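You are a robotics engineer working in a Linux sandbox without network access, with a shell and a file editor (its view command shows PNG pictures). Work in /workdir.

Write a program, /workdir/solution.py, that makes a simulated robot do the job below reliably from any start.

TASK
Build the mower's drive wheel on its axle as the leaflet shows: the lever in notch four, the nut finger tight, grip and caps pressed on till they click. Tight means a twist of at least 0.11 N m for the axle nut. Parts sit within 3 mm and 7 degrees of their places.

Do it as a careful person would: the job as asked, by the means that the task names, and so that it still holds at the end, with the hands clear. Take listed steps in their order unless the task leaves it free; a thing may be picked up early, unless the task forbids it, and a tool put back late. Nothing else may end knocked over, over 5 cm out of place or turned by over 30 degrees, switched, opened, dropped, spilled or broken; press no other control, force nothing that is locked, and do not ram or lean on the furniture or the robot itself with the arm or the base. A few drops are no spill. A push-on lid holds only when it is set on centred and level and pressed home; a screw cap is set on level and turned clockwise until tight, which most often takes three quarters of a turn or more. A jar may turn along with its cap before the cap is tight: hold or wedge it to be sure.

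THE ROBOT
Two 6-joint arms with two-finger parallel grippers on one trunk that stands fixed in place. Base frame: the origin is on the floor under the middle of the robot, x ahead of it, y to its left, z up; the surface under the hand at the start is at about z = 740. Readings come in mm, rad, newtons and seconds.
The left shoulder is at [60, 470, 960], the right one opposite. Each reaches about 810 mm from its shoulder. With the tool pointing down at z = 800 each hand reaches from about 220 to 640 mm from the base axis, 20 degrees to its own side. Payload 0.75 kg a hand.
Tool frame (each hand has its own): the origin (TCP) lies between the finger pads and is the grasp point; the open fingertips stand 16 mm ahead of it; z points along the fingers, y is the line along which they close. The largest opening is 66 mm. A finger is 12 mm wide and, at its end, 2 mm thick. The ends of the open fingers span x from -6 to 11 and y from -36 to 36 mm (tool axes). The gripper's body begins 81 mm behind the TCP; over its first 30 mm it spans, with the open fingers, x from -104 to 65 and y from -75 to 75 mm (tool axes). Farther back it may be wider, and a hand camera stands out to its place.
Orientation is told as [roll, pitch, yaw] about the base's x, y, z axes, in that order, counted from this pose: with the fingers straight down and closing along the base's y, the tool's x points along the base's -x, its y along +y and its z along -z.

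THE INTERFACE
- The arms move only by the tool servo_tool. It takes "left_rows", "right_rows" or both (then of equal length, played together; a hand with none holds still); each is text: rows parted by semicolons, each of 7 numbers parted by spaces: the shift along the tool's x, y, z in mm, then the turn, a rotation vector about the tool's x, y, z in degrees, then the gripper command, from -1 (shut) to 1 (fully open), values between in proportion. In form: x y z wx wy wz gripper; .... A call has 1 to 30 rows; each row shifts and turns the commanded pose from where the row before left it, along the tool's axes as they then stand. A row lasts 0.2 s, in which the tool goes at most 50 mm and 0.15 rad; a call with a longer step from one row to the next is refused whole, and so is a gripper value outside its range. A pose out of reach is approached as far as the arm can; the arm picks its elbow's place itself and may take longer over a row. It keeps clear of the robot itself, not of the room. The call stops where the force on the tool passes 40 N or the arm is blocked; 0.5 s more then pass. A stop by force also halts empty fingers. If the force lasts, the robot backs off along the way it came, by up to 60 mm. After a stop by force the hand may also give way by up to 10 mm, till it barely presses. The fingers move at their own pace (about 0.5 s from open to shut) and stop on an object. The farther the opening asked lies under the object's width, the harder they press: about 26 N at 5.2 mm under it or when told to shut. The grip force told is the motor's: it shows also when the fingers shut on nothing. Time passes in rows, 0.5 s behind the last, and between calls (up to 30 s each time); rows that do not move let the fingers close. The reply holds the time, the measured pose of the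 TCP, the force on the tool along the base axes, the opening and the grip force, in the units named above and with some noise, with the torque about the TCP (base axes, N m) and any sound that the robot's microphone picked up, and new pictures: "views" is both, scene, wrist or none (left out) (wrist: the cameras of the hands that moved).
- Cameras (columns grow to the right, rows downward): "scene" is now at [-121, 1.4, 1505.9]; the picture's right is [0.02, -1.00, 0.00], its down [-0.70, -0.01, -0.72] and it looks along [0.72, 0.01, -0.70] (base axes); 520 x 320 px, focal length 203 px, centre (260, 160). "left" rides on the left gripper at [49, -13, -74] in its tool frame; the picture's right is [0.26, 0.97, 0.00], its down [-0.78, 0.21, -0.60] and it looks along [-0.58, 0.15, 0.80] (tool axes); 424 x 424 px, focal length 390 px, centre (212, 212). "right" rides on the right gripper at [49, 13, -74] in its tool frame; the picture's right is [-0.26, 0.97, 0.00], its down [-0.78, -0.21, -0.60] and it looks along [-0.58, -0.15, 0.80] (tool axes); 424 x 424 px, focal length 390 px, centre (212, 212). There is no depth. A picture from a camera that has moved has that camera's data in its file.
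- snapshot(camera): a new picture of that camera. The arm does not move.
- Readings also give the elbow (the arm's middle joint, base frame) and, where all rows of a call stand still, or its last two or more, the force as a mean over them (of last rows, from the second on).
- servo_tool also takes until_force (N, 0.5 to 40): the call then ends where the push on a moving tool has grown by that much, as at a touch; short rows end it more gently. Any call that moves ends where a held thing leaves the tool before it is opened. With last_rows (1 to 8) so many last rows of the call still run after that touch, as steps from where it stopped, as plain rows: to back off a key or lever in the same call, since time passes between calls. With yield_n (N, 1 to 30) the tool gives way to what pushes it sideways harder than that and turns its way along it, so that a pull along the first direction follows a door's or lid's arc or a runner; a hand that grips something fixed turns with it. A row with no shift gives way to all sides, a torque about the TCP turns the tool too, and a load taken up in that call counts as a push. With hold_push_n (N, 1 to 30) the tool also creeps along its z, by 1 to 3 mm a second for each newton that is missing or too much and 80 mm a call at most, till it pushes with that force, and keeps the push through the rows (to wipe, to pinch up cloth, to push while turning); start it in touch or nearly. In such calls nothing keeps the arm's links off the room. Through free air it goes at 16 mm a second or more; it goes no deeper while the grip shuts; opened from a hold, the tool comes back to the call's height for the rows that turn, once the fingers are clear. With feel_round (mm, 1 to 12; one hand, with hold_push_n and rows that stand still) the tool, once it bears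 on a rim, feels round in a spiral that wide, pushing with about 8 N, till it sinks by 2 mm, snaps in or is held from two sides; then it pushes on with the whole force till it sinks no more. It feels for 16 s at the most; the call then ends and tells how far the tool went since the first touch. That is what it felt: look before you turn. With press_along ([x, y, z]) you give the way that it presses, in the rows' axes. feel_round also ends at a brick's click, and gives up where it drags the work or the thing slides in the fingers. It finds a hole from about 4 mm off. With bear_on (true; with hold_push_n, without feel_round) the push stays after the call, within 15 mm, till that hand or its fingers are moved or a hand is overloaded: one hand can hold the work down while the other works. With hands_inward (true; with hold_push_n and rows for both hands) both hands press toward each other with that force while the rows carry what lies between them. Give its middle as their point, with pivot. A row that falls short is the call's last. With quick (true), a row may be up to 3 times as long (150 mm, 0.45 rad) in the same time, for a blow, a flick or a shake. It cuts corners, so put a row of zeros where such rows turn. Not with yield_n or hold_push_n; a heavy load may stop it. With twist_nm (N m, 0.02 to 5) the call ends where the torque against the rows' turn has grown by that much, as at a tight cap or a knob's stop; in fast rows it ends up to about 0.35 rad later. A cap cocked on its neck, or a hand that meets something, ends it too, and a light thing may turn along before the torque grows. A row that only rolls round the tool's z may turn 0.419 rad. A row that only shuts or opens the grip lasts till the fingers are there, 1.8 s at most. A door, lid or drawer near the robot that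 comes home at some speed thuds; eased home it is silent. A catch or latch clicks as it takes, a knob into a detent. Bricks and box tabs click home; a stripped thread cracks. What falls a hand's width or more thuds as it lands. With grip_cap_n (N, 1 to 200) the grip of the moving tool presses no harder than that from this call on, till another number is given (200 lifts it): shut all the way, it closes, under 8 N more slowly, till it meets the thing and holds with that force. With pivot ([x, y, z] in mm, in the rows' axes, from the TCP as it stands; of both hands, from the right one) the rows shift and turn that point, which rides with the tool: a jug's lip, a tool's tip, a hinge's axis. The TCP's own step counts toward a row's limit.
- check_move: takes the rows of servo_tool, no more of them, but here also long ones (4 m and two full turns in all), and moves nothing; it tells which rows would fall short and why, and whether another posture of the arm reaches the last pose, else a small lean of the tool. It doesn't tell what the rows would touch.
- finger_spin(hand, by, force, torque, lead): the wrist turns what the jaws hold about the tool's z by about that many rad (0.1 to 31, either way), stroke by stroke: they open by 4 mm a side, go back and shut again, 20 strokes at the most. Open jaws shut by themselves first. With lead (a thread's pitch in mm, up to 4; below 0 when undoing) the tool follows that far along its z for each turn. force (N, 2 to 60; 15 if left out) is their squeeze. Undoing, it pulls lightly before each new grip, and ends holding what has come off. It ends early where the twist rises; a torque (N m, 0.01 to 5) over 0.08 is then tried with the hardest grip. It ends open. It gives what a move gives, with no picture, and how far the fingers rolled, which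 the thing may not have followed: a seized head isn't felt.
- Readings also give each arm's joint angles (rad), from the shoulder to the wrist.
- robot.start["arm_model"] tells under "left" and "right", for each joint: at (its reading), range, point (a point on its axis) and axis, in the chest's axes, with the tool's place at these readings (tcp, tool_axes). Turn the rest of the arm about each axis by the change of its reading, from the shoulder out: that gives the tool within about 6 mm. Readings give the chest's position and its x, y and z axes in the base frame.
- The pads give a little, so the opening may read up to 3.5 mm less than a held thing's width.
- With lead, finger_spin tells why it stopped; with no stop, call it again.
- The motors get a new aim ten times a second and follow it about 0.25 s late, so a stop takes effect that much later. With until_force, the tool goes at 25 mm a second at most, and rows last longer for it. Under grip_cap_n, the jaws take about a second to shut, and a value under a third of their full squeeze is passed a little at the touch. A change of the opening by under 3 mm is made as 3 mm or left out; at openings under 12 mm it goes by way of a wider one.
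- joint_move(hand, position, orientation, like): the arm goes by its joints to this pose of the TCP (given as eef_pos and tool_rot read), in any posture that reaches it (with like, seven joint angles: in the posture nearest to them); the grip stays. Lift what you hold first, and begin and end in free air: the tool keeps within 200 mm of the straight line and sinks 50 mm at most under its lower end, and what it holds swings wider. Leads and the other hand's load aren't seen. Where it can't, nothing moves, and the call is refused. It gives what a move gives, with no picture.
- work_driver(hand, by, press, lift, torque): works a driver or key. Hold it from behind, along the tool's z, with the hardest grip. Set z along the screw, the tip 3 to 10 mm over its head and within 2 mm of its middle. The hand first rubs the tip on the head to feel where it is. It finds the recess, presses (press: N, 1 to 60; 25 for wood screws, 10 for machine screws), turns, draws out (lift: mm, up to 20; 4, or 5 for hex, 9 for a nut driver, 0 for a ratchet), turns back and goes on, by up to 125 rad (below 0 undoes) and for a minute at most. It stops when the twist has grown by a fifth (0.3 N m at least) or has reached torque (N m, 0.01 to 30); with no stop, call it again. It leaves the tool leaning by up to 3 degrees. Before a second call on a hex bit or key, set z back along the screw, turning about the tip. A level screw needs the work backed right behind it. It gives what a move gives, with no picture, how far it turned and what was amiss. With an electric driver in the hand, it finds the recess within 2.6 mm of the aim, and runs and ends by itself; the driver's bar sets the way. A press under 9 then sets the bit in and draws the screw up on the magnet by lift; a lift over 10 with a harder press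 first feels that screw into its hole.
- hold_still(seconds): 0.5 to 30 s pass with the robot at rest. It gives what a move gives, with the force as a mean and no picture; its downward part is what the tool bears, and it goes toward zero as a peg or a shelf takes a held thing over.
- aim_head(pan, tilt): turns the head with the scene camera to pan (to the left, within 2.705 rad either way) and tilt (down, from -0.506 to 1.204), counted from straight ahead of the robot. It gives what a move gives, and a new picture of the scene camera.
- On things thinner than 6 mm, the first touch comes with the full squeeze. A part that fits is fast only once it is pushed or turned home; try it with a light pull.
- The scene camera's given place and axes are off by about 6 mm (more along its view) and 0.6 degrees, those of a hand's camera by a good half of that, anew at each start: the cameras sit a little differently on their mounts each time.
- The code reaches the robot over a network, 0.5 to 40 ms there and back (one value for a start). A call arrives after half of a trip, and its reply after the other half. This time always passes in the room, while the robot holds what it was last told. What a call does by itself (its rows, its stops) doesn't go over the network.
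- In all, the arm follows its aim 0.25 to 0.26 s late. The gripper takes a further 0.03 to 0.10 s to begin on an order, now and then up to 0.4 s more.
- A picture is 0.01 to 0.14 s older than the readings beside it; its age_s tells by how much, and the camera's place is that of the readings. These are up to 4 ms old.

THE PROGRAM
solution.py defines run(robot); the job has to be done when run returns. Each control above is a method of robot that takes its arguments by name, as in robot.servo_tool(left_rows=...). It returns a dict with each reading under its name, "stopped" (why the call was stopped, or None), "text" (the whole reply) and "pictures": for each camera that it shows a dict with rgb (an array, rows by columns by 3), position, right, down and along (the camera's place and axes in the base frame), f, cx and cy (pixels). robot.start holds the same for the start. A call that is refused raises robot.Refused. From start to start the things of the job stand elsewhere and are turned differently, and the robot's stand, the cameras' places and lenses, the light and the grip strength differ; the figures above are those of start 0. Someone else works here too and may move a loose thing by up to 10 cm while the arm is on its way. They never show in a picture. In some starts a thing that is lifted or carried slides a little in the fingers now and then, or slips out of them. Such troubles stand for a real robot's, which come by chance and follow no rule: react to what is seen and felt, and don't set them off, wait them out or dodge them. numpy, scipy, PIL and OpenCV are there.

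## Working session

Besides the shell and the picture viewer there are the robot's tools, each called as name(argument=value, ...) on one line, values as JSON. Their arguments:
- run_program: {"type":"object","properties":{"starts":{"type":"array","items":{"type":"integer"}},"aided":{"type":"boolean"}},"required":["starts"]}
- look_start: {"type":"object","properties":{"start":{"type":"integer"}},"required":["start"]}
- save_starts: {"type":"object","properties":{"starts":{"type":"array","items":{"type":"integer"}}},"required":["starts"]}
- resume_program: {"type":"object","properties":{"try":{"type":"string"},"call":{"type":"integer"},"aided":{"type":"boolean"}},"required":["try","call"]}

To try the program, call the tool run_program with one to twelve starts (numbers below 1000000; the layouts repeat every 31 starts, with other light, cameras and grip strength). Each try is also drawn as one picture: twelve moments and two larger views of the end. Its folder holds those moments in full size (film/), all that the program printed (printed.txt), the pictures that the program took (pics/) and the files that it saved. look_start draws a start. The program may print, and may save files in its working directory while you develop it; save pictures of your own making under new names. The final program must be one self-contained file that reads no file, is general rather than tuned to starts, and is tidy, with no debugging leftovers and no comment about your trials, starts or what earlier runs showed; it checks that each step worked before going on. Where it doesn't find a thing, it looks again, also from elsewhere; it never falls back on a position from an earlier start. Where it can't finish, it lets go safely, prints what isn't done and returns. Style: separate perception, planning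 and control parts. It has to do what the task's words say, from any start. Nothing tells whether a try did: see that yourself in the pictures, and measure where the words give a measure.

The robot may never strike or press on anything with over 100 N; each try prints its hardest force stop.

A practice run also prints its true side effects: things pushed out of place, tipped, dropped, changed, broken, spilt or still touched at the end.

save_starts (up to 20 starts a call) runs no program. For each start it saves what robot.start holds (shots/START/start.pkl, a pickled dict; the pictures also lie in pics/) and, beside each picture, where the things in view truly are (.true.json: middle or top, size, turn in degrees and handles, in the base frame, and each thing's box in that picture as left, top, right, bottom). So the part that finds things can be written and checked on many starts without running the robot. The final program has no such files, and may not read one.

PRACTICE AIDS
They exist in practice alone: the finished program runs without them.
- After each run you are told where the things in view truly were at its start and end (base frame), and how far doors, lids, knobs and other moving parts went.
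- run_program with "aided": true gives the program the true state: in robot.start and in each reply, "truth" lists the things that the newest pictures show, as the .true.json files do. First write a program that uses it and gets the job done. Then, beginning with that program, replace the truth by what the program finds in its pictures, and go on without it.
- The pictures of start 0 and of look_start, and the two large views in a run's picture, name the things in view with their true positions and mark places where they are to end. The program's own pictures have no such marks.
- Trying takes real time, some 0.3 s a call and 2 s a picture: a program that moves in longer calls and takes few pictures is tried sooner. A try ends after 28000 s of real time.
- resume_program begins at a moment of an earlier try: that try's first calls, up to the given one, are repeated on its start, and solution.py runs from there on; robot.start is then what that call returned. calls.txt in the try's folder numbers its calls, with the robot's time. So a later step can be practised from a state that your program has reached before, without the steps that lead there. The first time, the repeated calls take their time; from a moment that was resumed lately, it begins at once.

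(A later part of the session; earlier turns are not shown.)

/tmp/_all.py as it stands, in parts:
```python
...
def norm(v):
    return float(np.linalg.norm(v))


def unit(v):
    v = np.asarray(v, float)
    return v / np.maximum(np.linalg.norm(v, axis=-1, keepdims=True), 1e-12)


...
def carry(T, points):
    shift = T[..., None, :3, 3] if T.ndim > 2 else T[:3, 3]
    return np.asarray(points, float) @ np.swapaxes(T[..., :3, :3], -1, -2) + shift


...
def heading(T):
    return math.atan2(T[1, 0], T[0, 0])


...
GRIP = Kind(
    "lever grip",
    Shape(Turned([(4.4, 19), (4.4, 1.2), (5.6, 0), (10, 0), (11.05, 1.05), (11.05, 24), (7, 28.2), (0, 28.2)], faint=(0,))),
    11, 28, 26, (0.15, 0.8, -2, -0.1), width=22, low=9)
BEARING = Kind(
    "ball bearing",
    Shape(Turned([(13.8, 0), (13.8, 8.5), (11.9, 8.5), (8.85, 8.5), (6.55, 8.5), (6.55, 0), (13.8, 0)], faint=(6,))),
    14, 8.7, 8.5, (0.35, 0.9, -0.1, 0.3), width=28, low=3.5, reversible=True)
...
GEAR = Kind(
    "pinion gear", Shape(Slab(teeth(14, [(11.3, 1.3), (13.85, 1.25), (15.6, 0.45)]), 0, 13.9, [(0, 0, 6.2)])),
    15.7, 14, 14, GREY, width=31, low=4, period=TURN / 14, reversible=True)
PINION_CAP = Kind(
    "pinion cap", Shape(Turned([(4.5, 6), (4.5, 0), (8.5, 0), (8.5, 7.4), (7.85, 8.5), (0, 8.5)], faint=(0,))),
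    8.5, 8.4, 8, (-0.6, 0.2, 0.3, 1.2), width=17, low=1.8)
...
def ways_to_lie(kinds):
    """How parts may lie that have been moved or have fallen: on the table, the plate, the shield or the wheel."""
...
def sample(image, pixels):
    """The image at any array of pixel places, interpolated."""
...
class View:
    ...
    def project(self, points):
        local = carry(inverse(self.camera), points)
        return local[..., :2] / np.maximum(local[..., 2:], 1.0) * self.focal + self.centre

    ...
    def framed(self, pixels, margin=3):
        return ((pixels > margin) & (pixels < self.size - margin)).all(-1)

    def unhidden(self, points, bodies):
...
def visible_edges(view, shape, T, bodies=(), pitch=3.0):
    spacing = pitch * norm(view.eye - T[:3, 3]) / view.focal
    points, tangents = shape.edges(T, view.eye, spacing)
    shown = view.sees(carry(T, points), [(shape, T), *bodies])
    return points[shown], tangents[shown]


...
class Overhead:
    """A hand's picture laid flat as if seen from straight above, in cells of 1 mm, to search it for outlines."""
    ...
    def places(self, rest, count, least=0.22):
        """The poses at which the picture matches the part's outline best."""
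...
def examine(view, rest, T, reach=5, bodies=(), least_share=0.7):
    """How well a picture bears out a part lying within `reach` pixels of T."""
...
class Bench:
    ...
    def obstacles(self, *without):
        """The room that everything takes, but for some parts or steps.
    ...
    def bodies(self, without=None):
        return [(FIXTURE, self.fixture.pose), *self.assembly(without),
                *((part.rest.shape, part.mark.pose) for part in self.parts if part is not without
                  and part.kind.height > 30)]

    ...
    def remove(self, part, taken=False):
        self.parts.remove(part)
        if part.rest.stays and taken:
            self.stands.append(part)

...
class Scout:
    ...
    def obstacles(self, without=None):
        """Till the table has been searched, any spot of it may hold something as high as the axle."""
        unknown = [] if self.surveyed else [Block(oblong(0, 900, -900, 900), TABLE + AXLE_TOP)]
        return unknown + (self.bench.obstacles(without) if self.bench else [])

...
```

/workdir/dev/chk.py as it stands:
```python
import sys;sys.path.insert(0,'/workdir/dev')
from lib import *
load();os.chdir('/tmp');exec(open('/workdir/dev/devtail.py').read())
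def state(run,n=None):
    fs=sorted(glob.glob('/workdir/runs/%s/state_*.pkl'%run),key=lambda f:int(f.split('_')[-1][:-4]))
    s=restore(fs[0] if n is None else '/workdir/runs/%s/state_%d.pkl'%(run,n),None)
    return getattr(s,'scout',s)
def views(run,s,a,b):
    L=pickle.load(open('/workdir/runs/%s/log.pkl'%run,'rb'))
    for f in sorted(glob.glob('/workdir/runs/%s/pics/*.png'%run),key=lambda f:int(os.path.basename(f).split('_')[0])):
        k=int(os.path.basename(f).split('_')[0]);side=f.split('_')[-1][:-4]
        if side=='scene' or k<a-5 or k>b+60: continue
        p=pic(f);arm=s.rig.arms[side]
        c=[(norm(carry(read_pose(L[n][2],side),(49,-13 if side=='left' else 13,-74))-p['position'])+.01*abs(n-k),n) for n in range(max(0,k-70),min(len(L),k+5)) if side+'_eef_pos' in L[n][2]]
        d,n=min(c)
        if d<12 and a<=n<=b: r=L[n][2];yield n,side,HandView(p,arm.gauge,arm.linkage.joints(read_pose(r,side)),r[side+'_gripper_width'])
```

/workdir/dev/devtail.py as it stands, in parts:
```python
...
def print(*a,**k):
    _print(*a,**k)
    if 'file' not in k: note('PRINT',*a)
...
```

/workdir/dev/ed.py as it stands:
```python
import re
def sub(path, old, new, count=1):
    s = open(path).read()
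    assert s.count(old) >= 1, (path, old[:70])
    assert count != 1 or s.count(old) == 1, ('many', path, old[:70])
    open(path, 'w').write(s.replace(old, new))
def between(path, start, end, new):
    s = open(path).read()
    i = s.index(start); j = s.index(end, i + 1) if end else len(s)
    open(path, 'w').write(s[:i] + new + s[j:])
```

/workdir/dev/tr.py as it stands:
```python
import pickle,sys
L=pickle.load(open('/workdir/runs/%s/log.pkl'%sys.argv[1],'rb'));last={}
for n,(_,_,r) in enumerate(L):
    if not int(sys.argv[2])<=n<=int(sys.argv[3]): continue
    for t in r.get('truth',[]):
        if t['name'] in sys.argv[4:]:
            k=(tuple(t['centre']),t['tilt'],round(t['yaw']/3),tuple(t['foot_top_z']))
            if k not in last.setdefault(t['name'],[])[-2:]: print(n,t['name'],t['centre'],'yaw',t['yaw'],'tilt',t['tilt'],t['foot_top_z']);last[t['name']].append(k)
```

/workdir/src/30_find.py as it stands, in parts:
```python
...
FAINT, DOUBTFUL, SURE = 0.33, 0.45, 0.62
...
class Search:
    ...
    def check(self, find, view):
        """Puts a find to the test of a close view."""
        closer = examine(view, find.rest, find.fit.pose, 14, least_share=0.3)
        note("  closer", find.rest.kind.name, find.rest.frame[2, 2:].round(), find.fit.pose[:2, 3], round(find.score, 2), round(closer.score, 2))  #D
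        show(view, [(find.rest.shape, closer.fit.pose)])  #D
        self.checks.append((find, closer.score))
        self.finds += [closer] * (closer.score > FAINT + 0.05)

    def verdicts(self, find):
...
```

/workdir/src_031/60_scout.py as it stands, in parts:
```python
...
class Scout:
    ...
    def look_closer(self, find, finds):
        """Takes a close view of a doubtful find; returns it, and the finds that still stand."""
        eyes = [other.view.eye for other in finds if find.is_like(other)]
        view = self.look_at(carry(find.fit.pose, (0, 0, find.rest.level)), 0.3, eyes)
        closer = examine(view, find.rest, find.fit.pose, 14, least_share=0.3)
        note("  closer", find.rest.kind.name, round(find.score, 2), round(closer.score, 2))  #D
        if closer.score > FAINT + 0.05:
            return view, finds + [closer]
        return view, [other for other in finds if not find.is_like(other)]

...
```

```bash
cd /workdir && awk '$1+0>=1134 || $0 ~ /^1[0-9][0-9][0-9] /' runs/032_start63/notes.txt | grep -v "  hunt\|line up\|   lower" | sed 's/  */ /g' | cut -c1-260 | head -c 9000; python3 dev/tr.py 032_start63 0 1663 "ball bearing" | head -c 3000
```

```text
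1000 aim [ 0.2 -0.3 0.2]
1002 aim [0. 0. 0.]
1004 aim [ 0.1 -0. 0. ]
1006 aim [-1.5 0.2 -0.1]
1008 aim [ 0.4 -0.1 0.4]
1010 aim [-0.1 0.1 0. ]
1012 aim [0. 0. 0.]
1014 aim [-0.2 -0. 0.9]
1016 aim [1.3 0.9 0.8]
1018 aim [-0.1 -0.1 -0. ]
1020 aim [-0.2 0.4 -0. ]
1022 aim [ 0. -0.4 0.1]
1024 aim [-1.1 -1.5 0.5]
1026 aim [-0.7 1.1 2.2]
1028 aim [-0. 0.3 -0. ]
1030 aim [ 0. -0.3 0.1]
1032 aim [-0.5 0.6 0.3]
1034 aim [-0.2 0.1 -0. ]
1036 aim [0. 0. 0.]
1038 aim [ 0.4 -0.2 -0.5]
1040 aim [ 0.7 -0.6 -0.5]
1042 aim [ 0.2 -0.2 -0. ]
1044 aim [-0.4 -1.3 -0.5]
1046 aim [-0. 0. 0.1]
1048 aim [ 0.1 0.1 -0.1]
1050 aim [-0.8 0.3 0.9]
1052 aim [ 0.1 -0. -0. ]
1054 aim [ 0.1 -0. 0. ]
1056 aim [0.1 0. 0.1]
1058 aim [ 0.2 -0.5 -0.3]
1060 aim [0.2 0. 0.1]
1062 aim [ 0.1 -0. 0. ]
1064 aim [0.1 0.1 0.1]
1066 aim [0.2 0. 0.1]
1068 aim [0. 0. 0.1]
1070 aim [-0.1 -0.1 0.3]
1072 aim [-0.2 0.5 0.1]
1074 aim [ 0.7 -0.1 1.1]
1076 aim [-0.2 -0.1 -0.2]
1078 aim [ 0.1 -0.1 0.1]
1080 aim [-0.1 0. -0. ]
1082 aim [-0.1 0. -0. ]
1083 MEDDLED
1083 pinion cap right cost 3.5 lean -53.0 via None
1084 aim [-0.5 0.8 -0.2]
1086 aim [-0. 0.3 0. ]
1087 confirm 0.71 0.71 [-0. 0. -0.3]
1093 shut pinion cap 16.0 off [-0.1 -0. -0.4 -1.3 -1.7 -1.2]
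1095 held 0.78 137 16.0 [ 0.3 0. 1. -0. -0.7 0.1]
1096 aim [0.1 0. 0.5]
1098 held 0.83 129 15.8 [ 0.4 -0.1 1.2 0.1 -2.2 -0.1]
1098 fixture 0.76 180 [-0.5 0.2 -0.5 -0.2 -0.1 0.1]
1104 dipped 57 55.4 [-0.2 0.7 4.5 -0.2 0. 0.5] [-1.4 -3.9 3.4] 15.8 2474.6
1105 true 56.0 tilt 1 yaw 115.0
1106 down 54.8 [ 0.7 0.8 3.9 -0.2 -0.2 -0.1] [-2.4 -8.7 4.6] 15.8 2476.2
1107 true 56.0 tilt 1 yaw 115.0
1108 wiggled 52.8 [ 0.4 -0.4 1.9 0.2 -0.3 -0.1] [ 0.8 -5.9 1.6] 15.8 2481.7
1109 true 54.0 tilt 1 yaw 115.0
1114 aim [0.3 0.7 1.7]
1116 aim [0. 0. 0.]
1117 fixture 0.66 234 [-0.4 -0.1 -0.2 -0.1 -0.1 0.1]
1124 tamp [ 0.7 -1.2 -0.6] 11.5 0.0 left lean 0
1125 press 6 [ 0.4 -0.6 60.6] [ 0. -0.1 0.1] [-1.5 2.2 5.8] 5.97 1
1126 press 12 [ 0.6 -0.7 60.2] [-0.3 -0.2 0.1] [ 3.4 -4.3 17.7] 17.97 1
1127 SOUND heard: snap
1127 press 18 [ 1. -0.4 59.3] [-0.5 -0.3 0.1] [ 4.5 -6.4 20. ] 21.05 2
1127 tamped 50.872006615392365 51.6
1131 aim [0. 0. 0.5]
1133 aim [-0. -0. 0.2]
1134 fixture 0.72 254 [ 0. -0.1 -0.3 0. -0.1 -0. ]
1134 built pinion cap 0.65 0.65 105 [ 0. 0. 0.3 0.5 -1.3 -0.1]
1134 TRUTH [400.0, 27.0, 796.0] yaw 114.0 tilt 0 z 52.0
1134 CHECKPOINT drive wheel
1134 drive wheel left cost 0.7 lean 15.0 via None
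1135 aim [ 0.1 -0.4 0.1]
1136 confirm 0.07 0.0 [-1.9 7.9 -0.2]
1136 PRINT the drive wheel is not where it was
1140 aim [ 1.8 -1.5 3. ]
1142 aim [-0.1 0.1 0.3]
1144 aim [0.5 0.4 0.4]
1146 aim [-0.5 -0.1 0. ]
1148 aim [ 0.9 -0.1 0.3]
1150 aim [-0.9 0.2 0.2]
1152 aim [ 2.6 -2.5 -0.9]
1154 aim [-0.2 0.2 0.1]
1156 aim [ 0.5 -0. 0.2]
1158 aim [-0.4 -0.7 -0.2]
1160 aim [0. 0. 0.]
1162 aim [0.1 0.2 0.1]
1164 aim [ 0. -0.4 -0. ]
1166 aim [-0.2 -0.2 -0.1]
1168 aim [2.4 0.4 1.6]
1170 aim [ 0.1 -0. 0. ]
1172 aim [0.4 0.1 0.6]
1174 aim [-0.5 -0.4 -0.2]
1176 aim [-0.1 -0.4 -0.3]
1178 aim [0.1 0.2 0.1]
1180 aim [-0.5 0. 0.2]
1182 aim [0.1 0.4 0.2]
1184 aim [-0.5 -0.7 -0.3]
1186 aim [-0. 0.2 0.1]
1188 aim [0. 0. 0.]
1189 closer drive wheel [1. 0.] [497. 240.3] 0.89 0.63
1190 aim [ 0.1 -0.1 0.1]
1191 closer drive wheel [1. 0.] [497. 240.3] 0.89 0.66
1192 aim [0.5 1.1 0.2]
1194 aim [-0.6 0.6 -0.5]
1196 aim [-0.2 0.1 -0.1]
1198 aim [ 0.9 -0. 0.2]
1200 aim [ 0.6 -2.4 -0.8]
1202 aim [-0.8 1. -0.5]
1204 aim [-0.1 -0. -0. ]
1206 aim [0. 0. 0.]
1208 aim [1.8 1.2 0.3]
1210 aim [-0.2 -0.6 0.4]
1212 aim [-0. 0.3 0.1]
1214 aim [ 1.1 -0.2 0.5]
1216 aim [-0.1 -1.2 0.3]
1218 aim [0.8 0.9 1.8]
1220 aim [ 0.8 0.8 -0.5]
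1222 aim [-0.2 0. -0. ]
1224 aim [-0.2 -0.1 -0.2]
1226 aim [-0. 0. 0.1]
1228 aim [-0.2 0.1 -0.2]
1230 aim [0.2 0.5 0.5]
1232 aim [0. 0. 0.]
1234 aim [-0.1 -0.1 0.4]
1235 rivals [(np.float64(0.73), 0.89, 1, 0.0, 497.0, 240.0), (np.float64(0.67), 0.72, 1, 0.0, 497.0, 242.0), (np.float64(0.66), 0.7, 1, 0.0, 497.0, 242.0), (np.float64(0.65), 0.66, 1, 0.0, 498.0, 243.0), (np.float64(0.65), 0.65, 1, 0.0, 497.0, 242.0), (np.floa
1235 found drive wheel 0.89 [1. 0.] [497. 240.3 781. ] 0
1235 drive wheel left cost 0.7 lean 15.0 via None
1236 aim [ 1.4 -0.9 -0.2]
1238 aim [-0.1 0. 0.1]
1239 confirm 0.62 0.62 [-0.2 0.3 0.6]
1244 shut drive wheel 37.6 off [ 1.9 0. 0.6 0.1 -0.2 -0.2]
1246 STOP the held thing left the tool
1247 aim [0. 0. 0.2]
1247 PRINT the drive wheel is not in the fingers, which stand at 0 mm
1251 aim [ 0.4 -0.3 1.1]
1253 aim [ 0.3 -0.9 4.9]
1255 aim [-0.2 0.1 0.2]
1257 aim [ 0.1 -0.1 0.4]
1259 aim [-0.6 -0.7 0.1]
1261 aim [ 1.6 -0.9 -1.1]
1263 aim [-1.3 0.3 0.7]
1265 aim [-0.3 0.1 1. ]
1267 aim [ 0.9 -0.1 -1.4]
1269 aim [ 0. -0.6 0. ]
1271 aim [0.7 0.8 0.1]
1273 aim [-0.1 0.7 0.4]
1274 closer drive wheel [1. 0.] [493.8 244.7] 0.7 0.6
1275 aim [ 0. -0.5 0.1]
1276 closer drive wheel [1. 0.] [493.8 244.7] 0.7 0.66
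1277 aim [ 0.1 0.8 -0. ]
1279 aim [-0. 0.5 0.1]
1280 closer ball bearing [ 0. 32.] [ 357.9 -123.3] 0.48 0.0
1281 aim [-1. 0.5 -1.3]
1283 aim [-0.9 -2. 0.6]
1284 closer ball bearing [ 0. 32.] [ 404.9 -129.9] 0.46 0.0
1285 aim [ 0.8 -0.3 -0.3]
1287 aim [0.8 0.5 2.1]
1289 aim [0. 0. 0.]
1291 aim [ 0.3 -0.3 1.1]
1293 aim [-0.2 0. 0.5]
1295 aim [0. 0. 0.]
1297 aim [0.3 0.2 0.2]
1299 aim [ 0.1 -0.5 0.4]
1301 aim [-1.5 0. -0.8]
1303 aim [-2. 0.2 0.6]
1305 aim [-0.2 -0.2 -0.1]
1307 aim [-0. 0.4 -0. ]
1308 closer ball bearing [ 1. 28.] [430.6 37. ] 0.47 0.0
1309 aim [ 0. -0.2 -0.1]
1311 aim [-0.1 0. -0. ]
1313 aim [ 0.1 -0.1 -0.1]
1315 aim [-0.1 0.1 0.2]
1317 aim [ 0.2 -0.2 0.1]
1319 aim [-0. -0.1 0.1]
1321 aim [ 0. -0.7 1. ]
1323 aim [-0.6 0.5 0.3]
1325 aim [-0.2 0.1 0. ]
1327 aim [ 0.9 -0. -0.2]
1329 aim [-0. 0.1 -0.3]
1331 aim [-0.5 0.2 0.2]
1333 aim [ 0. -0.5 0. ]
1335 aim [ 0.4 0.3 -0.3]
1337 aim [ 0.2 0.5 -0. ]
1339 aim [-0.1 -0.3 -0.3]
1341 aim [-0.5 -0. -0.2]
1343 aim [ 0. -1. 0.2]
1345 aim [ 0.2 -0.1 0.1]
1347 aim [ 0.2 -0. 0.1]
1349 aim [-0.2 -0.7 0.2]
1351 aim [0.1 0.3 0. ]
1353 aim [-1.8 0.3 -0. ]
1355 aim [ 0.1 0.4 -0. ]
1357 aim [-0.9 -2.6 0.6]
1359 aim [ 0.3 -0.2 -0.4]
1361 aim [-0.1 -0.2 0. ]
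1363 aim [ 0.3 0.5 -0.3]
1365 aim [ 0. -0.9 0.2]
1366 rivals [(np.float64(0.66), 0.72, 1, 0.0, 493.0, 243.0), (np.float64(0.65), 0.7, 1, 0.0, 494.0, 245.0), (np.float64(0.64), 0.67, 1, 0.0, 494.0, 244.0), (np.float64(0.64), 0.67, 1, 0.0, 493.0, 244.0), (np.float64(0.64), 0.66, 1, 0.0, 493.0, 245.0), (np.floa
1366 found drive wheel 0.72 [1. 0.] [493.1 243.4 781. ] 0
1366 drive wheel left cost 0.7 lean 15.0 via None
1367 aim [-0.2 -0.2 0.3]
1369 aim [-0. 0.4 -0. ]
1370 confirm 0.6 0.6 [ 0.2 -0. 0.1]
1375 shut drive wheel 37.6 off [ 1.4 0. 0.6 -0. -0.1 0.1]
1377 held 0.51 444 37.6 [-0.1 -0.1 0.4 -0.2 -0.3 -0.1]
1379 aim [ 0.1 -0. 0.4]
1381 held 0.57 449 37.4 [-0.8 -0.1 3.4 0.2 0.1 0. ]
1381 fixture 0.0 0 [0. 0. 0. 0. 0. 0.]
1390 dipped 95 92.1 [ 0. 1.6 62. -0. 0.3 -0.1] [-0.6 -0.4 -3.2] 37.4 3133.2
1391 true 91.0 tilt 0 yaw -167.0
1395 dipped 70 66.7 [-0.5 0.9 36.6 0.2 -0. -0.1] [-0.2 -2.1 -2.6] 37.4 3139.1
1396 true 67.0 tilt 0 yaw -167.0
1398 wiggled 42.1 [-0.9 1. 12. -0. 0. 0.1] [-2.9 2.4 -2.5] 37.4 3146.9
1399 true 40.0 tilt 1 yaw -167.0
1400 down 36.6 [ 1.1 -1.4 6.5 -0.2 -0.1 -0. ] [-3. 3.1 0.5] 37.4 3148.7
1401 true 35.0 tilt 1 yaw -167.0
1402 down 30.5 [-0.2 -0.4 0.4 -0.3 0.2 0.1] [ 0.3 -1.2 5. ] 37.4 3150.4
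1403 true 30.0 tilt 0 yaw -167.0
1404 press 6 [-0. -0.7 30.4] [-0.4 0.1 0.2] [ 1.1 0.2 13.1] 12.82 2
1405 press 12 [ 0. -0.3 30.3] [-0.1 -0. 0.1] [-1.7 3.2 12.8] 12.17 2
1406 press 18 [ 0.1 -0.4 30.3] [-0.2 -0. 0.1] [ 1.5 -1.8 21.9] 21.56 2
1411 aim [0.2 0. 0.5]
1412 fixture 0.49 82 [-0.4 -0.4 -0.2 0. -0. 0. ]
1412 built drive wheel 0.67 0.67 484 [-0.4 -0.2 0. 0.2 -0.5 -0. ]
1412 TRUTH [400.0, -15.0, 794.0] yaw -167.0 tilt 0 z 31.0
1412 CHECKPOINT ball bearing
1412 PRINT the ball bearing is not found
1413 aim [-0.2 0.3 -0.5]
1414 fixture 0.64 466 [-0.7 -0.4 0.4 0.1 -0.2 0. ]
1414 built ball bearing 0.39 0.09 180 [-0. -0. -0.5 0.6 0. -0. ]
1415 aim [ 0.3 -0.2 0.1]
1417 aim [-1.1 0.1 0.1]
1418 fixture 0.76 469 [-0.3 -0.7 0.7 0.2 -0.1 0. ]
1418 built ball bearing 0.42 0.12 185 [ 0.1 -0.1 -0.1 0.4 -0.6 0. ]
1418 TRUTH [475.0, 379.0, 754.0] yaw -92.0 tilt 90 z -4.0
1419 aim [0.8 1.3 0. ]
1421 aim [-0.1 -0.3 -0.1]
1422 fixture 0.67 469 [-0.4 0.2 0.5 -0.1 -0.1 -0. ]
1422 built ball bearing 0.4 0.1 180 [-0.1 0. -0.6 -0.3 0.2 0. ]
1422 TRUTH [475.0, 379.0, 754.0] yaw -92.0 tilt 90 z -4.0
1423 aim [ 0.5 -1.7 -0.1]
1425 aim [-0.2 0.3 0.2]
1427 aim [0.6 0. 0.3]
1429 aim [ 0.2 -0. 0. ]
1431 aim [ 0.7 -1.3 -0.1]
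1433 aim [ 0.3 -0. 0. ]
1435 aim [0.2 0.6 0.8]
1437 aim [-0.2 0.2 0.1]
1439 aim [ 2.3 2.5 -0.1]
1440 closer ball bearing [ 0. 42.] [ 418.5 -114.6] 0.47 -0.21
1441 aim [-0.2 -0.3 -0.9]
1443 aim [ 0.1 0.2 -0.3]
1445 aim [ 0.5 -0.7 -0.1]
1447 aim [-1.3 0.7 -0.8]
1449 aim [ 1.5 -0.3 -0.7]
1451 aim [-0.3 -0.2 0.1]
1453 aim [ 0.2 -0. 0.1]
1455 aim [0. 0. 0.]
1457 aim [ 0.3 0.2 -0.2]
1459 aim [0.2 0.2 0.1]
1461 aim [ 0.1 -0.1 0.4]
1463 aim [-0.1 0.5 -1.6]
1465 aim [0. 00 ball bearing [548.0, 26.0, 744.0] yaw 13.0 tilt 0 [740.0, 749.0]
0 ball bearing [515.0, 380.0, 744.0] yaw 163.0 tilt 0 [740.0, 749.0]
283 ball bearing [518.0, 380.0, 746.0] yaw 163.0 tilt 0 [741.0, 751.0]
284 ball bearing [548.0, 26.0, 744.0] yaw 13.0 tilt 0 [740.0, 749.0]
284 ball bearing [519.0, 380.0, 751.0] yaw 163.0 tilt 1 [747.0, 756.0]
285 ball bearing [520.0, 380.0, 779.0] yaw 163.0 tilt 1 [774.0, 784.0]
286 ball bearing [548.0, 26.0, 744.0] yaw 13.0 tilt 0 [740.0, 749.0]
286 ball bearing [520.0, 380.0, 780.0] yaw 163.0 tilt 1 [775.0, 785.0]
287 ball bearing [473.0, 357.0, 778.0] yaw -90.0 tilt 91 [763.0, 792.0]
288 ball bearing [548.0, 26.0, 744.0] yaw 13.0 tilt 0 [740.0, 749.0]
288 ball bearing [474.0, 360.0, 771.0] yaw -91.0 tilt 90 [756.0, 785.0]
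289 ball bearing [474.0, 360.0, 770.0] yaw -92.0 tilt 90 [756.0, 785.0]
290 ball bearing [548.0, 26.0, 744.0] yaw 13.0 tilt 0 [740.0, 749.0]
292 ball bearing [475.0, 379.0, 754.0] yaw -92.0 tilt 90 [736.0, 771.0]
408 ball bearing [548.0, 26.0, 745.0] yaw 13.0 tilt 0 [740.0, 749.0]
409 ball bearing [546.0, 28.0, 750.0] yaw 13.0 tilt 0 [745.0, 754.0]
410 ball bearing [548.0, 27.0, 784.0] yaw 13.0 tilt 0 [780.0, 789.0]
411 ball bearing [547.0, 27.0, 784.0] yaw 13.0 tilt 0 [780.0, 789.0]
412 ball bearing [400.0, -15.0, 857.0] yaw 8.0 tilt 0 [852.0, 861.0]
413 ball bearing [400.0, -14.0, 846.0] yaw 8.0 tilt 0 [842.0, 851.0]
414 ball bearing [400.0, -15.0, 843.0] yaw 8.0 tilt 0 [839.0, 848.0]
415 ball bearing [399.0, -13.0, 834.0] yaw 8.0 tilt 0 [829.0, 839.0]
417 ball bearing [400.0, -15.0, 826.0] yaw 8.0 tilt 1 [822.0, 831.0]
418 ball bearing [400.0, -14.0, 824.0] yaw 8.0 tilt 0 [820.0, 829.0]
419 ball bearing [400.0, -15.0, 822.0] yaw 8.0 tilt 0 [817.0, 827.0]
421 ball bearing [400.0, -15.0, 822.0] yaw 8.0 tilt 1 [817.0, 827.0]
423 ball bearing [400.0, -15.0, 820.0] yaw 8.0 tilt 1 [815.0, 825.0]
438 ball bearing [400.0, -15.0, 819.0] yaw 8.0 tilt 0 [815.0, 824.0]
440 ball bearing [400.0, -15.0, 817.0] yaw 8.0 tilt 0 [812.0, 821.0]
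442 ball bearing [400.0, -15.0, 814.0] yaw 8.0 tilt 0 [810.0, 819.0]
443 ball bearing [400.0, -15.0, 809.0] yaw 8.0 tilt 0 [804.0, 814.0]
444 ball bearing [400.0, -15.0, 802.0] yaw 8.0 tilt 0 [797.0, 806.0]
445 ball bearing [400.0, -15.0, 795.0] yaw 8.0 tilt 1 [790.0, 799.0]
446 ball bearing [400.0, -15.0, 789.0] yaw 8.0 tilt 0 [785.0, 794.0]
447 ball bearing [400.0, -15.0, 785.0] yaw 8.0 tilt 0 [781.0, 790.0]
500 ball bearing [475.0, 379.0, 754.0] yaw -92.0 tilt 90 [736.0, 771.0]
```

```bash
cd /workdir && cat > /tmp/e.py <<'E'
exec(open('/workdir/dev/ed.py').read())
sub('src/30_find.py','''        self.finds += [closer] * (closer.score > FAINT + 0.05)
''','''        if closer.score > FAINT + 0.05:
            self.finds.append(closer)
''')
E
python3 /tmp/e.py; for s in 50 62 63 65 66 68 69; do echo "== $s"; grep -A1 "MEDDLE \|CHECKPOINT odd\|MEDDLED\|  found\|meddle" runs/032_start$s/notes.txt | grep "MEDDLE\|odd\|found\|TRUTH\|meddle" | awk '$1+0>100' | sed 's/  */ /g' | cut -c1-120; done | head -c 9000; sed -n 1,60p dev/tr.py
```

```text
== 50
 287 MEDDLE ball bearing side
 311 meddle lost the ball bearing is not where it was put
 311 TRUTH [611.0, -25.0, 744.0] yaw 67.0 tilt 0 z 0.0
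 311 CHECKPOINT odd ball bearing
 403 MEDDLED
 506 MEDDLE spacer sleeve side
 526 CHECKPOINT odd spacer sleeve
 540 found ball bearing 0.55 [ 0. 14.] [389.1 258.3 756. ] 109
 540 found spacer sleeve 0.47 [0. 8.] [413.3 270.9 750.5] 133
 540 MEDDLED
 602 MEDDLE pinion gear side
 621 CHECKPOINT odd pinion gear
 727 MEDDLED
 727 PRINT the pinion gear is not found
 851 found pinion gear 0.65 [ 0. 15.] [353.5 -35.9 757.3] 2
== 62
 116 MEDDLE bronze bushing side
 135 CHECKPOINT odd bronze bushing
 141 found bronze bushing 0.74 [ 0. 10.] [ 367.1 -294.1 752. ] 1
 141 MEDDLED
 210 found dust shield 0.72 [1. 0.] [ 565.4 -208.4 742. ] -146
 258 MEDDLE lever grip inv
 280 CHECKPOINT odd lever grip
 288 found lever grip 0.7 [1. 0.] [ 528. -255.2 766. ] 0
 288 MEDDLED
 510 found lever grip 0.82 [ 0. 11.] [ 429.8 -174.8 753. ] 147
 635 MEDDLE bronze washer side
 655 CHECKPOINT odd bronze washer
 661 found bronze washer 0.81 [ 0. 12.] [ 407.9 -272.8 754. ] 2
 661 MEDDLED
 797 MEDDLE pinion cap side
 820 CHECKPOINT odd pinion cap
 826 found pinion cap 0.61 [0. 8.] [ 447.7 -234.7 750.5] 135
 826 MEDDLED
 855 found pinion cap 0.72 [0. 8.] [ 449.5 -234.7 750.5] 89
 943 MEDDLE ball bearing side
 962 meddle lost the ball bearing is not where it was put
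 962 TRUTH [400.0, -15.0, 785.0] yaw -55.0 tilt 0 z 41.0
 962 CHECKPOINT odd ball bearing
 970 found ball bearing 0.56 [ 0. 14.] [341. 301.3 756. ] -48
 970 MEDDLED
1061 MEDDLE axle nut side
1080 CHECKPOINT odd axle nut
1086 found axle nut 0.76 [0. 8.] [349.3 221.3 750.5] 45
1086 MEDDLED
1249 MEDDLE hub cap side
1271 meddle lost the hub cap is not where it was put
1271 TRUTH [432.0, -292.0, 763.0] yaw 45.0 tilt 90 z -2.0
1271 CHECKPOINT odd hub cap
1277 found hub cap 0.74 [ 0. 23.] [ 431.7 -289.1 765. ] -45
1277 MEDDLED
== 63
 272 MEDDLE ball bearing side
 294 meddle lost the ball bearing is not where it was put
 294 TRUTH [548.0, 26.0, 744.0] yaw 13.0 tilt 0 z 0.0
 294 CHECKPOINT odd ball bearing
 398 MEDDLED
 486 MEDDLE spacer sleeve side
 506 CHECKPOINT odd spacer sleeve
 624 found spacer sleeve 0.76 [0. 8.] [418. 361.6 750.5] 93
 624 MEDDLED
 748 found spacer sleeve 0.79 [0. 8.] [379.5 363.3 750.5] -87
 786 MEDDLE pinion gear side
 811 CHECKPOINT odd pinion gear
 924 found pinion gear 0.73 [ 0. 15.] [ 337.4 -215.5 757.3] -43
 924 MEDDLED
 967 MEDDLE pinion cap inv
 987 meddle trouble meddle: no way
 991 TRUTH [349.0, -323.0, 748.0] yaw 46.0 tilt 89 z -4.0
 991 CHECKPOINT odd pinion cap
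1083 MEDDLED
1235 found drive wheel 0.89 [1. 0.] [497. 240.3 781. ] 0
1366 found drive wheel 0.72 [1. 0.] [493.1 243.4 781. ] 0
1554 found ball bearing 0.54 [ 0. 42.] [ 359.4 -114. 784. ] -16
== 65
 117 meddle lost the bronze bushing is not where it was put
 117 TRUTH [327.0, -338.0, 750.0] yaw 179.0 tilt 90 z -1.0
 117 CHECKPOINT odd bronze bushing
 123 found bronze bushing 0.67 [ 0. 10.] [ 333.6 -335.5 752. ] 89
 123 MEDDLED
 214 MEDDLE lever grip inv
 234 CHECKPOINT odd lever grip
 244 found lever grip 0.76 [1. 0.] [270.4 104.7 766. ] 0
 244 MEDDLED
 445 found lever grip 0.73 [1. 0.] [326.5 6.9 766. ] 0
 662 found lever grip 0.73 [-1. 28.] [327. 3.4 768. ] 0
 810 MEDDLE bronze washer side
 830 CHECKPOINT odd bronze washer
 836 found bronze washer 0.77 [ 0. 12.] [ 344.1 -356.6 754. ] -45
 836 MEDDLED
 952 MEDDLE pinion cap side
 974 CHECKPOINT odd pinion cap
 980 found pinion cap 0.65 [0. 8.] [ 285.4 -236. 750.5] 132
 980 MEDDLED
1228 found pinion cap 0.6 [0. 8.] [326. 5.6 750.5] 2
1508 found pinion cap 0.67 [0. 8.] [ 639.1 -166.6 750.5] 90
1514 found pinion cap 0.63 [0. 8.] [ 640.2 -166.2 750.5] -84
1520 found pinion cap 0.64 [0. 8.] [ 640.1 -166.9 750.5] -87
1526 found pinion cap 0.61 [0. 8.] [ 639.7 -166.6 750.5] 92
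1532 found pinion cap 0.63 [0. 8.] [ 640.2 -166.8 750.5] -87
== 66
 101 MEDDLE bronze bushing side
 119 CHECKPOINT odd bronze bushing
 125 found bronze bushing 0.66 [ 0. 10.] [ 405.9 -316. 752. ] 0
 125 MEDDLED
 229 MEDDLE lever grip inv
 251 meddle lost the lever grip is not where it was put
 251 TRUTH [428.0, 136.0, 751.0] yaw 136.0 tilt 90 z -2.0
 251 CHECKPOINT odd lever grip
 259 found lever grip 0.84 [ 0. 11.] [431.4 132. 753. ] -136
 259 MEDDLED
 265 found lever grip 0.62 [ 0. 11.] [429.4 132.5 753. ] -134
 271 found lever grip 0.6 [ 0. 11.] [429.7 131.9 753. ] -134
 277 found lever grip 0.61 [ 0. 11.] [429.5 131.9 753. ] -134
 283 found lever grip 0.6 [ 0. 11.] [429.6 131.7 753. ] -134
 289 found lever grip 0.63 [ 0. 11.] [429.3 131.8 753. ] -134
 295 found lever grip 0.63 [ 0. 11.] [429.5 131.6 753. ] -134
== 68
 168 found dust shield 0.83 [1. 0.] [ 331.9 -289.7 742. ] 73
 213 found dust shield 0.8 [1. 0.] [ 298.7 -296.4 742. ] 109
 354 MEDDLE ball bearing side
 374 CHECKPOINT odd ball bearing
 388 found ball bearing 0.53 [ 0. 14.] [ 427.1 -319.3 756. ] 46
 388 MEDDLED
 480 MEDDLE spacer sleeve side
 502 CHECKPOINT odd spacer sleeve
 508 found spacer sleeve 0.74 [0. 8.] [271.6 140.6 750.5] 134
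 508 MEDDLED
 553 MEDDLE pinion gear side
 573 meddle lost the pinion gear is not where it was put
 573 TRUTH [453.0, 43.0, 756.0] yaw -89.0 tilt 90 z -4.0
 573 CHECKPOINT odd pinion gear
== 69
 115 MEDDLE bronze bushing side
 117 meddle lost the bronze bushing is not where it was
 117 TRUTH [498.0, -376.0, 748.0] yaw 71.0 tilt 0 z 0.0
 117 CHECKPOINT odd bronze bushing
 123 found bronze bushing 0.8 [1. 0.] [ 495.2 -376.2 756. ] 0
 123 MEDDLED
 232 MEDDLE lever grip inv
 256 CHECKPOINT odd lever grip
 264 found lever grip 0.83 [1. 0.] [393. -66.2 766. ] 0
 264 MEDDLED
 472 found lever grip 0.76 [1. 0.] [330.7 -48. 766. ] 0
 686 found lever grip 0.78 [1. 0.] [330.5 -46.9 766. ] 0
 880 found lever grip 0.78 [1. 0.] [330.4 -46.6 766. ] 0
1121 found lever grip 0.79 [-1. 28.] [ 437.5 -143.1 768. ] 0
1259 MEDDLE bronze washer side
1277 CHECKPOINT odd bronze washer
1283 found bronze washer 0.9 [ 0. 12.] [ 450. -268.4 754. ] -45
1283 MEDDLED
1403 MEDDLE pinion cap side
1427 CHECKPOINT odd pinion cap
1433 found pinion cap 0.72 [0. 8.] [ 405.3 -230.4 750.5] 133
1433 MEDDLED
import pickle,sys
L=pickle.load(open('/workdir/runs/%s/log.pkl'%sys.argv[1],'rb'));last={}
for n,(_,_,r) in enumerate(L):
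    if not int(sys.argv[2])<=n<=int(sys.argv[3]): continue
    for t in r.get('truth',[]):
        if t['name'] in sys.argv[4:]:
            k=(tuple(t['centre']),t['tilt'],round(t['yaw']/3),tuple(t['foot_top_z']))
            if k not in last.setdefault(t['name'],[])[-2:]: print(n,t['name'],t['centre'],'yaw',t['yaw'],'tilt',t['tilt'],t['foot_top_z']);last[t['name']].append(k)
```

```bash
cd /workdir && cat src/20_fit.py | head -c 14000
```

```text
# ====================================================================== perception: pictures and edge fits

def sample(image, pixels):
    """The image at any array of pixel places, interpolated."""
    flat = (pixels.reshape(-1, 2) - 0.5).astype(np.float32)
    rows = 1 + len(flat) // 1024
    grid = np.resize(flat, (rows, 1024, 2))
    values = cv2.remap(image, grid, None, cv2.INTER_LINEAR, borderMode=cv2.BORDER_REPLICATE)
    return values.reshape(rows * 1024, -1)[:len(flat)].reshape(pixels.shape[:-1] + image.shape[2:])


def edge_maps(tone):
    """How well each pixel passes for an edge, for eight directions of its normal."""
    gx, gy = (cv2.Sobel(tone, cv2.CV_32F, dx, 1 - dx, scale=0.19) for dx in (1, 0))
    xx, xy, yy = (cv2.transform(product, np.ones((1, 3))) for product in (gx * gx, gx * gy, gy * gy))
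    maps = []
    for angle in np.arange(8) * math.pi / 8:
        c, s = math.cos(angle), math.sin(angle)
        across = c * c * xx + 2 * c * s * xy + s * s * yy
        maps.append(cv2.GaussianBlur(across / (4 * (xx + yy) - 3 * across + 0.5 ** 2), (0, 0), 1.0))
    return np.array(maps)


def direction_bins(normals):
    return np.round(np.arctan2(normals[:, 1], normals[:, 0]) * 8 / math.pi).astype(int) % 8


class View:
    """A picture with the pose of its camera, and the bodies (shape, pose) known to stand in the way."""

    def __init__(self, picture, camera=None, screens=()):
        self.rgb = np.asarray(picture["rgb"])
        self.focal = float(picture["f"])
        self.centre = np.array([picture["cx"], picture["cy"]], float)
        self.size = np.array(self.rgb.shape[1::-1])
        self.camera = camera_pose(picture) if camera is None else camera
        self.screens = list(screens)
        self.tone = cv2.GaussianBlur(np.sqrt(self.rgb.astype(np.float32) + 6), (0, 0), 0.6)

    @cached_property
    def edge_maps(self):
        return edge_maps(self.tone)

    @property
    def eye(self):
        return self.camera[:3, 3]

    def project(self, points):
        local = carry(inverse(self.camera), points)
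        return local[..., :2] / np.maximum(local[..., 2:], 1.0) * self.focal + self.centre

    def rays(self, pixels):
        flat = (np.asarray(pixels, float) - self.centre) / self.focal
        return unit(np.concatenate([flat, np.ones_like(flat[..., :1])], -1) @ self.camera[:3, :3].T)

    def on_level(self, pixels, height):
        rays = self.rays(pixels)
        return self.eye + rays * (height - self.eye[2]) / np.minimum(rays[..., 2:], -1e-3)

    def framed(self, pixels, margin=3):
        return ((pixels > margin) & (pixels < self.size - margin)).all(-1)

    def unhidden(self, points, bodies):
        shown = np.ones(len(points), bool)
        way = self.eye - points
        reach, ray = np.linalg.norm(way, axis=1), unit(way)
        for shape, T in bodies:
            if shown.any():
                shown[shown] = shape.hit(T, points[shown], ray[shown]) > reach[shown] - 15
        return shown

    def sees(self, points, bodies=()):
        """Which points are in the picture and hidden by no known body."""
        shown = self.framed(self.project(points))
        shown[shown] = self.unhidden(points[shown], [*bodies, *self.screens])
        return shown

    def normals(self, points, tangents):
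        along = unit(self.project(points + 0.05 * tangents) - self.project(points))
        return np.stack([-along[..., 1], along[..., 0]], -1)

    def contrast(self, pixels, normals, steps):
        """The colour step across each edge sample, at each of `steps` pixels along its normal."""
        line = np.r_[steps[0] - 1, steps[0] - 0.5, steps, steps[-1] + 0.5, steps[-1] + 1]
        places = pixels[:, None] + line[:, None] * normals[:, None]
        aside = np.c_[normals[:, 1], -normals[:, 0]][:, None]
        tone = sum(sample(self.tone, places + k * aside) for k in (-1.2, 0, 1.2)) / 3
        return np.linalg.norm(tone[:, 3:-1] - tone[:, 1:-3], axis=-1)


def camera_pose(picture):
    axes = np.array([picture["right"], picture["down"], picture["along"]], float).T
    left, _, right = np.linalg.svd(axes)
    return pose(picture["position"], left @ right)


@dataclass
class Fit:
    """A pose found in a picture.

    `support` is the share of `count` edge samples that the picture bears out, and `weakest` that share for the
    direction in which it is least. `unbiased` is the pose by the picture alone, and `weight` tells how firmly
    the picture holds it.
    """
    pose: np.ndarray
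    support: float = 0.0
    weakest: float = 0.0
    count: int = 0
    weight: np.ndarray = field(default_factory=lambda: np.zeros((6, 6)))
    unbiased: np.ndarray = None


def visible_edges(view, shape, T, bodies=(), pitch=3.0):
    spacing = pitch * norm(view.eye - T[:3, 3]) / view.focal
    points, tangents = shape.edges(T, view.eye, spacing)
    shown = view.sees(carry(T, points), [(shape, T), *bodies])
    return points[shown], tangents[shown]


def share_in_sight(view, shape, T, bodies=()):
    """The share of a shape's near side that is in the picture and behind nothing else."""
    points = carry(T, shape.edges(T, view.eye, 4.0)[0])
    points = points[view.unhidden(points, [(shape, T)])]
    return float(view.sees(points, bodies).mean()) if len(points) else 0.0


def match_edges(view, points, tangents, reach):
    """For each edge sample: its pixel, its normal, how far off the picture's edge lies, and that edge's worth."""
    pixels, normals = view.project(points), view.normals(points, tangents)
    steps = np.arange(-math.ceil(reach) - 1, math.ceil(reach) + 1.1, 0.5)
    contrast = view.contrast(pixels, normals, steps)
    left, middle, right = contrast[:, :-2], contrast[:, 1:-1], contrast[:, 2:]
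    worth = middle ** 2 / (middle ** 2 + 0.45 ** 2) * ((middle >= left) & (middle > right))
    best = np.argmax(worth * middle ** 0.3 * np.exp(-0.5 * (steps[1:-1] / (0.6 * reach)) ** 2), axis=1)
    row = np.arange(len(points))
    left, middle, right = left[row, best], middle[row, best], right[row, best]
    gap = steps[1:-1][best] + 0.25 * np.clip((right - left) / np.maximum(2 * middle - left - right, 1e-6), -1, 1)
    return pixels, normals, gap, worth[row, best]


def pixel_rates(view, points, normals, origin):
    """How fast each sample moves along its normal as the shape shifts, and turns about its origin."""
    local = carry(inverse(view.camera), points)
    slope = np.c_[normals, -(normals * local[:, :2]).sum(1) / local[:, 2]] * view.focal / local[:, 2:]
    slope = slope @ view.camera[:3, :3].T
    return np.c_[slope, np.cross(points - origin, slope)]


def weights(*spread):
    return np.diag(1 / np.array(spread, float) ** 2)


def fit_edges(view, shape, start, prior, expected=None, bodies=(), reaches=(5, 3, 2, 1.5)):
    """Moves a shape from `start` onto the picture's edges; `prior` weighs its offset from `expected`."""
    T, expected = start, start if expected is None else expected
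    for reach in reaches:
        own, own_tangents = visible_edges(view, shape, T, bodies)
        if len(own) < 12:
            return Fit(start)
        for _ in range(3):
            points = carry(T, own)
            _, normals, gap, worth = match_edges(view, points, own_tangents @ T[:3, :3].T, reach)
            rates = pixel_rates(view, points, normals, T[:3, 3])
            step = np.zeros(6)
            for _ in range(3):
                trust = worth / (1 + ((gap - rates @ step) / (0.35 * reach)) ** 2) / (0.9 * reach) ** 2
                weight = rates.T @ (rates * trust[:, None])
                step = np.linalg.solve(weight + prior, rates.T @ (trust * gap) - prior @ offset(T, expected))
            T = nudged(T, step)
    borne_out = worth * np.exp(-0.5 * ((gap - rates @ step) / 0.8) ** 2)
    facing = (normals @ arc(1, 0, 157.5, 8).T) ** 4 + 1e-6
    return Fit(T, float(borne_out.mean()), float((borne_out @ facing / facing.sum(0)).min()), len(own), weight,
               nudged(T, np.linalg.solve(weight + 0.02 * prior, prior @ offset(T, expected))))


def seek(view, shape, T, radius, bodies=(), stride=2):
    """The shape slid across the picture, by up to `radius` pixels, to where its edges match best."""
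    own, tangents = visible_edges(view, shape, T, bodies, pitch=4.0)
    if len(own) < 12:
        return T
    thin = slice(None, None, 1 + len(own) // 400)
    points, tangents = carry(T, own[thin]), tangents[thin] @ T[:3, :3].T
    pixels, normals = view.project(points).astype(int), view.normals(points, tangents)
    way = direction_bins(normals)
    span = int(radius // stride) * stride
    maps = np.pad(view.edge_maps, ((0, 0), (span, span), (span, span)), constant_values=0.15)
    score = sum(maps[w, v:v + 2 * span + 1:stride, u:u + 2 * span + 1:stride] for w, (u, v) in zip(way, pixels))
    shifts = np.arange(-span, span + 1, stride)
    score = score * (1 - 0.12 * (shifts[:, None] ** 2 + shifts ** 2) / radius ** 2)
    row, column = np.unravel_index(np.argmax(score), score.shape)
    middle = pixels.mean(0)
    R = swing(view.rays(middle), view.rays(middle + (shifts[column], shifts[row])))
    return shifted(T, (R - np.eye(3)) @ (points.mean(0) - view.eye))
```

```bash
cd /workdir && cat > dev/odd.py <<'E'
import sys;sys.path.insert(0,'/workdir/dev')
exec(open('/workdir/dev/chk.py').read())
def name(r): return ('stand' if r.stays else 'inv' if r.frame[2,2]<-.5 else 'side' if r.lying else 'up')+('%+d'%r.floor if r.floor else '')
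# run, checkpoint, first call, last call, kind, true middle
CASES=[('032_start50',311,311,403,BEARING,(389,258,754)),('032_start50',621,621,851,GEAR,(347,-35,756)),('032_start63',294,294,398,BEARING,(475,379,754)),
 ('032_start63',811,811,924,GEAR,(337,-215,756)),('032_start63',991,991,1083,PINION_CAP,(349,-323,748)),('032_start68',573,573,700,GEAR,(453,43,756)),
 ('032_start68',374,374,388,BEARING,(427,-319,754)),('032_start62',962,962,970,BEARING,(341,301,754)),('031_start45',522,536,602,BEARING,(554,125,754)),
 ('032_start62',280,280,288,GRIP,(528,-255,754)),('032_start65',234,234,244,GRIP,(270,104,754)),('032_start69',256,256,264,GRIP,(393,-66,754))]
def sights(case,most=8):
    run,n,a,b,kind,P=case;s=state(run,n);bench=s.bench;P=np.array(P,float);out=[]
    for part in [p for p in bench.parts if p.kind is kind and (norm(p.middle-P)<40 or run[:3]=='031')]: bench.remove(part)
    for c,side,v in views(run,s,a,b):
        uv=v.project(P)
        if v.framed(uv,25) and sample(v.openness,uv[None])[0]>15 and v.unhidden(P[None],bench.bodies())[0]: out.append((c,v))
    out=sorted(out,key=lambda o:norm(o[1].eye-P))[:most]
    return bench,kind,P,out
def crop(v,things,P,size=160):
    uv=v.project(P);r=int(32*v.focal/norm(v.eye-P));k=size/(2*r)
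    M=np.array([[k,0,size/2-k*uv[0]],[0,k,size/2-k*uv[1]]]);im=cv2.warpAffine((255*(v.rgb[...,::-1]/255.)**.7).astype('u1'),M,(size,size),flags=cv2.INTER_CUBIC)
    for sh,T in things:
        for u,w in (v.project(carry(T,visible_edges(v,sh,T,pitch=4)[0]))-.5)@M[:,:2].T+M[:,2]:
            if 0<=u<size and 0<=w<size: im[int(w),int(u)]=(255,0,255)
    return im
if __name__=='__main__':
  rows=[]
  for i in map(int,sys.argv[1:]):
    bench,kind,P,out=sights(CASES[i]);print(i,CASES[i][:2],kind.name);row=[]
    for c,v in out:
        t=time.time();ov=Overhead(v,bench.obstacles());fs=[examine(v,r,T) for r in ways_to_lie([kind]) for T in ov.places(r,5)]
        fs.sort(key=lambda f:-f.score);near=[f for f in fs if norm((carry(f.fit.pose,f.rest.middle)-P)[:2])<14];far=[f for f in fs if f not in near]
        d=lambda f:(name(f.rest),round(float(f.score),2),round(f.fit.support,2),round(f.fit.weakest,2),round(57.3*heading(f.fit.pose)))
        print(' ',c,round(norm(v.eye-P)),'sl',round(57.3*math.acos(unit(v.eye-P)[2])),'%.1fs'%(time.time()-t),[d(f) for f in near[:2]],'false',[d(f)[:2] for f in far[:1]])
        row.append(crop(v,[(f.rest.shape,f.fit.pose) for f in near[:1]],P))
    rows.append(np.hstack(row+[np.zeros((160,160,3),'u1')]*(8-len(row))))
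  cv2.imwrite('/workdir/v/b.png',np.vstack(rows))
E
python3 dev/odd.py 0 1 2 3 4 5 2>&1 | head -c 7000
```

```text
0 ('032_start50', 311) ball bearing
  315 149 sl 15 0.7s [] false [('side', 0.34)]
  317 291 sl 3 0.5s [] false [('side', 0.45)]
  313 295 sl 4 0.5s [('side', 0.5, 0.65, 0.44, -92)] false [('up', 0.01)]
  367 308 sl 20 0.7s [('side', 0.49, 0.63, 0.43, -93)] false [('side+18', 0.25)]
  319 314 sl 24 0.8s [] false [('side+28', 0.34)]
  364 318 sl 25 0.5s [] false [('side', 0.5)]
  362 336 sl 31 0.5s [] false [('side', 0.5)]
1 ('032_start50', 621) pinion gear
  625 148 sl 18 0.9s [('up', 0.0, 0.12, 0.09, 1), ('side', 0.0, 0.18, 0.11, -92)] false [('up', 0.0)]
  798 284 sl 14 0.9s [('up', 0.0, 0.2, 0.15, -1), ('side', 0.0, 0.24, 0.22, -97)] false [('up', 0.0)]
  760 286 sl 14 1.0s [('up', 0.0, 0.2, 0.17, 1), ('side', 0.0, 0.26, 0.25, -92)] false [('side+28', 0.09)]
  747 291 sl 13 1.1s [('up', 0.0, 0.22, 0.18, 7)] false [('side', 0.92)]
  785 301 sl 18 1.0s [('up', 0.0, 0.18, 0.15, 1)] false [('side', 0.36)]
  675 305 sl 21 0.8s [('up', 0.0, 0.22, 0.2, 0)] false [('side', 0.48)]
  627 318 sl 30 0.8s [('up', 0.0, 0.23, 0.19, 2), ('side', 0.0, 0.31, 0.24, -78)] false [('side', 0.18)]
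  823 328 sl 28 0.9s [('up', 0.0, 0.23, 0.17, -4)] false [('side', 0.31)]
2 ('032_start63', 294) ball bearing
  294 166 sl 13 0.5s [('side', 0.26, 0.42, 0.15, -2), ('up', 0.0, 0.12, 0.11, 0)] false [('up', 0.0)]
  304 291 sl 3 0.3s [('side', 0.14, 0.51, 0.06, 179), ('up', 0.0, 0.14, 0.09, 0)] false [('up', 0.0)]
  359 292 sl 5 0.3s [('up', 0.0, 0.13, 0.1, 0)] false [('side', 0.18)]
  352 301 sl 21 0.3s [('side', 0.33, 0.44, 0.41, -177), ('up', 0.0, 0.15, 0.1, 0)] false [('side', 0.0)]
  296 304 sl 14 0.5s [('up', 0.0, 0.13, 0.12, 0)] false [('side', 0.26)]
  298 307 sl 15 0.5s [('side', 0.28, 0.61, 0.19, -3), ('up', 0.0, 0.1, 0.08, 0)] false [('side', 0.16)]
  350 322 sl 25 0.5s [('up', 0.0, 0.25, 0.24, 0)] false [('side', 0.07)]
  349 327 sl 27 0.5s [('up', 0.0, 0.27, 0.22, 0)] false [('side', 0.25)]
3 ('032_start63', 811) pinion gear
  817 153 sl 21 0.8s [('up', 0.0, 0.22, 0.21, 0)] false [('side', 0.0)]
  819 221 sl 34 1.0s [('up', 0.36, 0.36, 0.31, -3)] false [('side+28', 0.49)]
  878 296 sl 11 0.8s [('up', 0.0, 0.3, 0.28, -1), ('side', 0.0, 0.32, 0.23, -138)] false [('side', 0.0)]
  815 320 sl 27 1.0s [('side', 0.73, 0.73, 0.69, -43), ('up', 0.0, 0.29, 0.26, 1)] false [('side', 0.53)]
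  813 349 sl 35 1.0s [('up', 0.36, 0.36, 0.34, 9)] false [('side', 0.39)]
  873 364 sl 40 1.0s [('side', 0.37, 0.37, 0.36, -142), ('up', 0.36, 0.36, 0.28, 5)] false [('side', 0.37)]
4 ('032_start63', 991) pinion cap
  1031 300 sl 6 0.5s [('side', 0.62, 0.62, 0.57, 130), ('up', 0.5, 0.5, 0.39, 0)] false [('side', 0.01)]
  1050 310 sl 16 0.5s [('side', 0.68, 0.68, 0.63, 131), ('inv', 0.44, 0.44, 0.37, 0)] false [('inv', 0.15)]
  1064 334 sl 26 0.6s [('side', 0.73, 0.73, 0.65, 131), ('up', 0.45, 0.45, 0.28, 0)] false [('inv+18', 0.11)]
5 ('032_start68', 573) pinion gear
  577 187 sl 45 0.9s [('up', 0.0, 0.19, 0.18, -1), ('side', 0.0, 0.19, 0.12, -79)] false [('side', 0.4)]
  582 302 sl 27 1.0s [] false [('side', 0.43)]
  575 339 sl 35 1.0s [('up', 0.0, 0.27, 0.23, -2)] false [('side', 0.47)]
```

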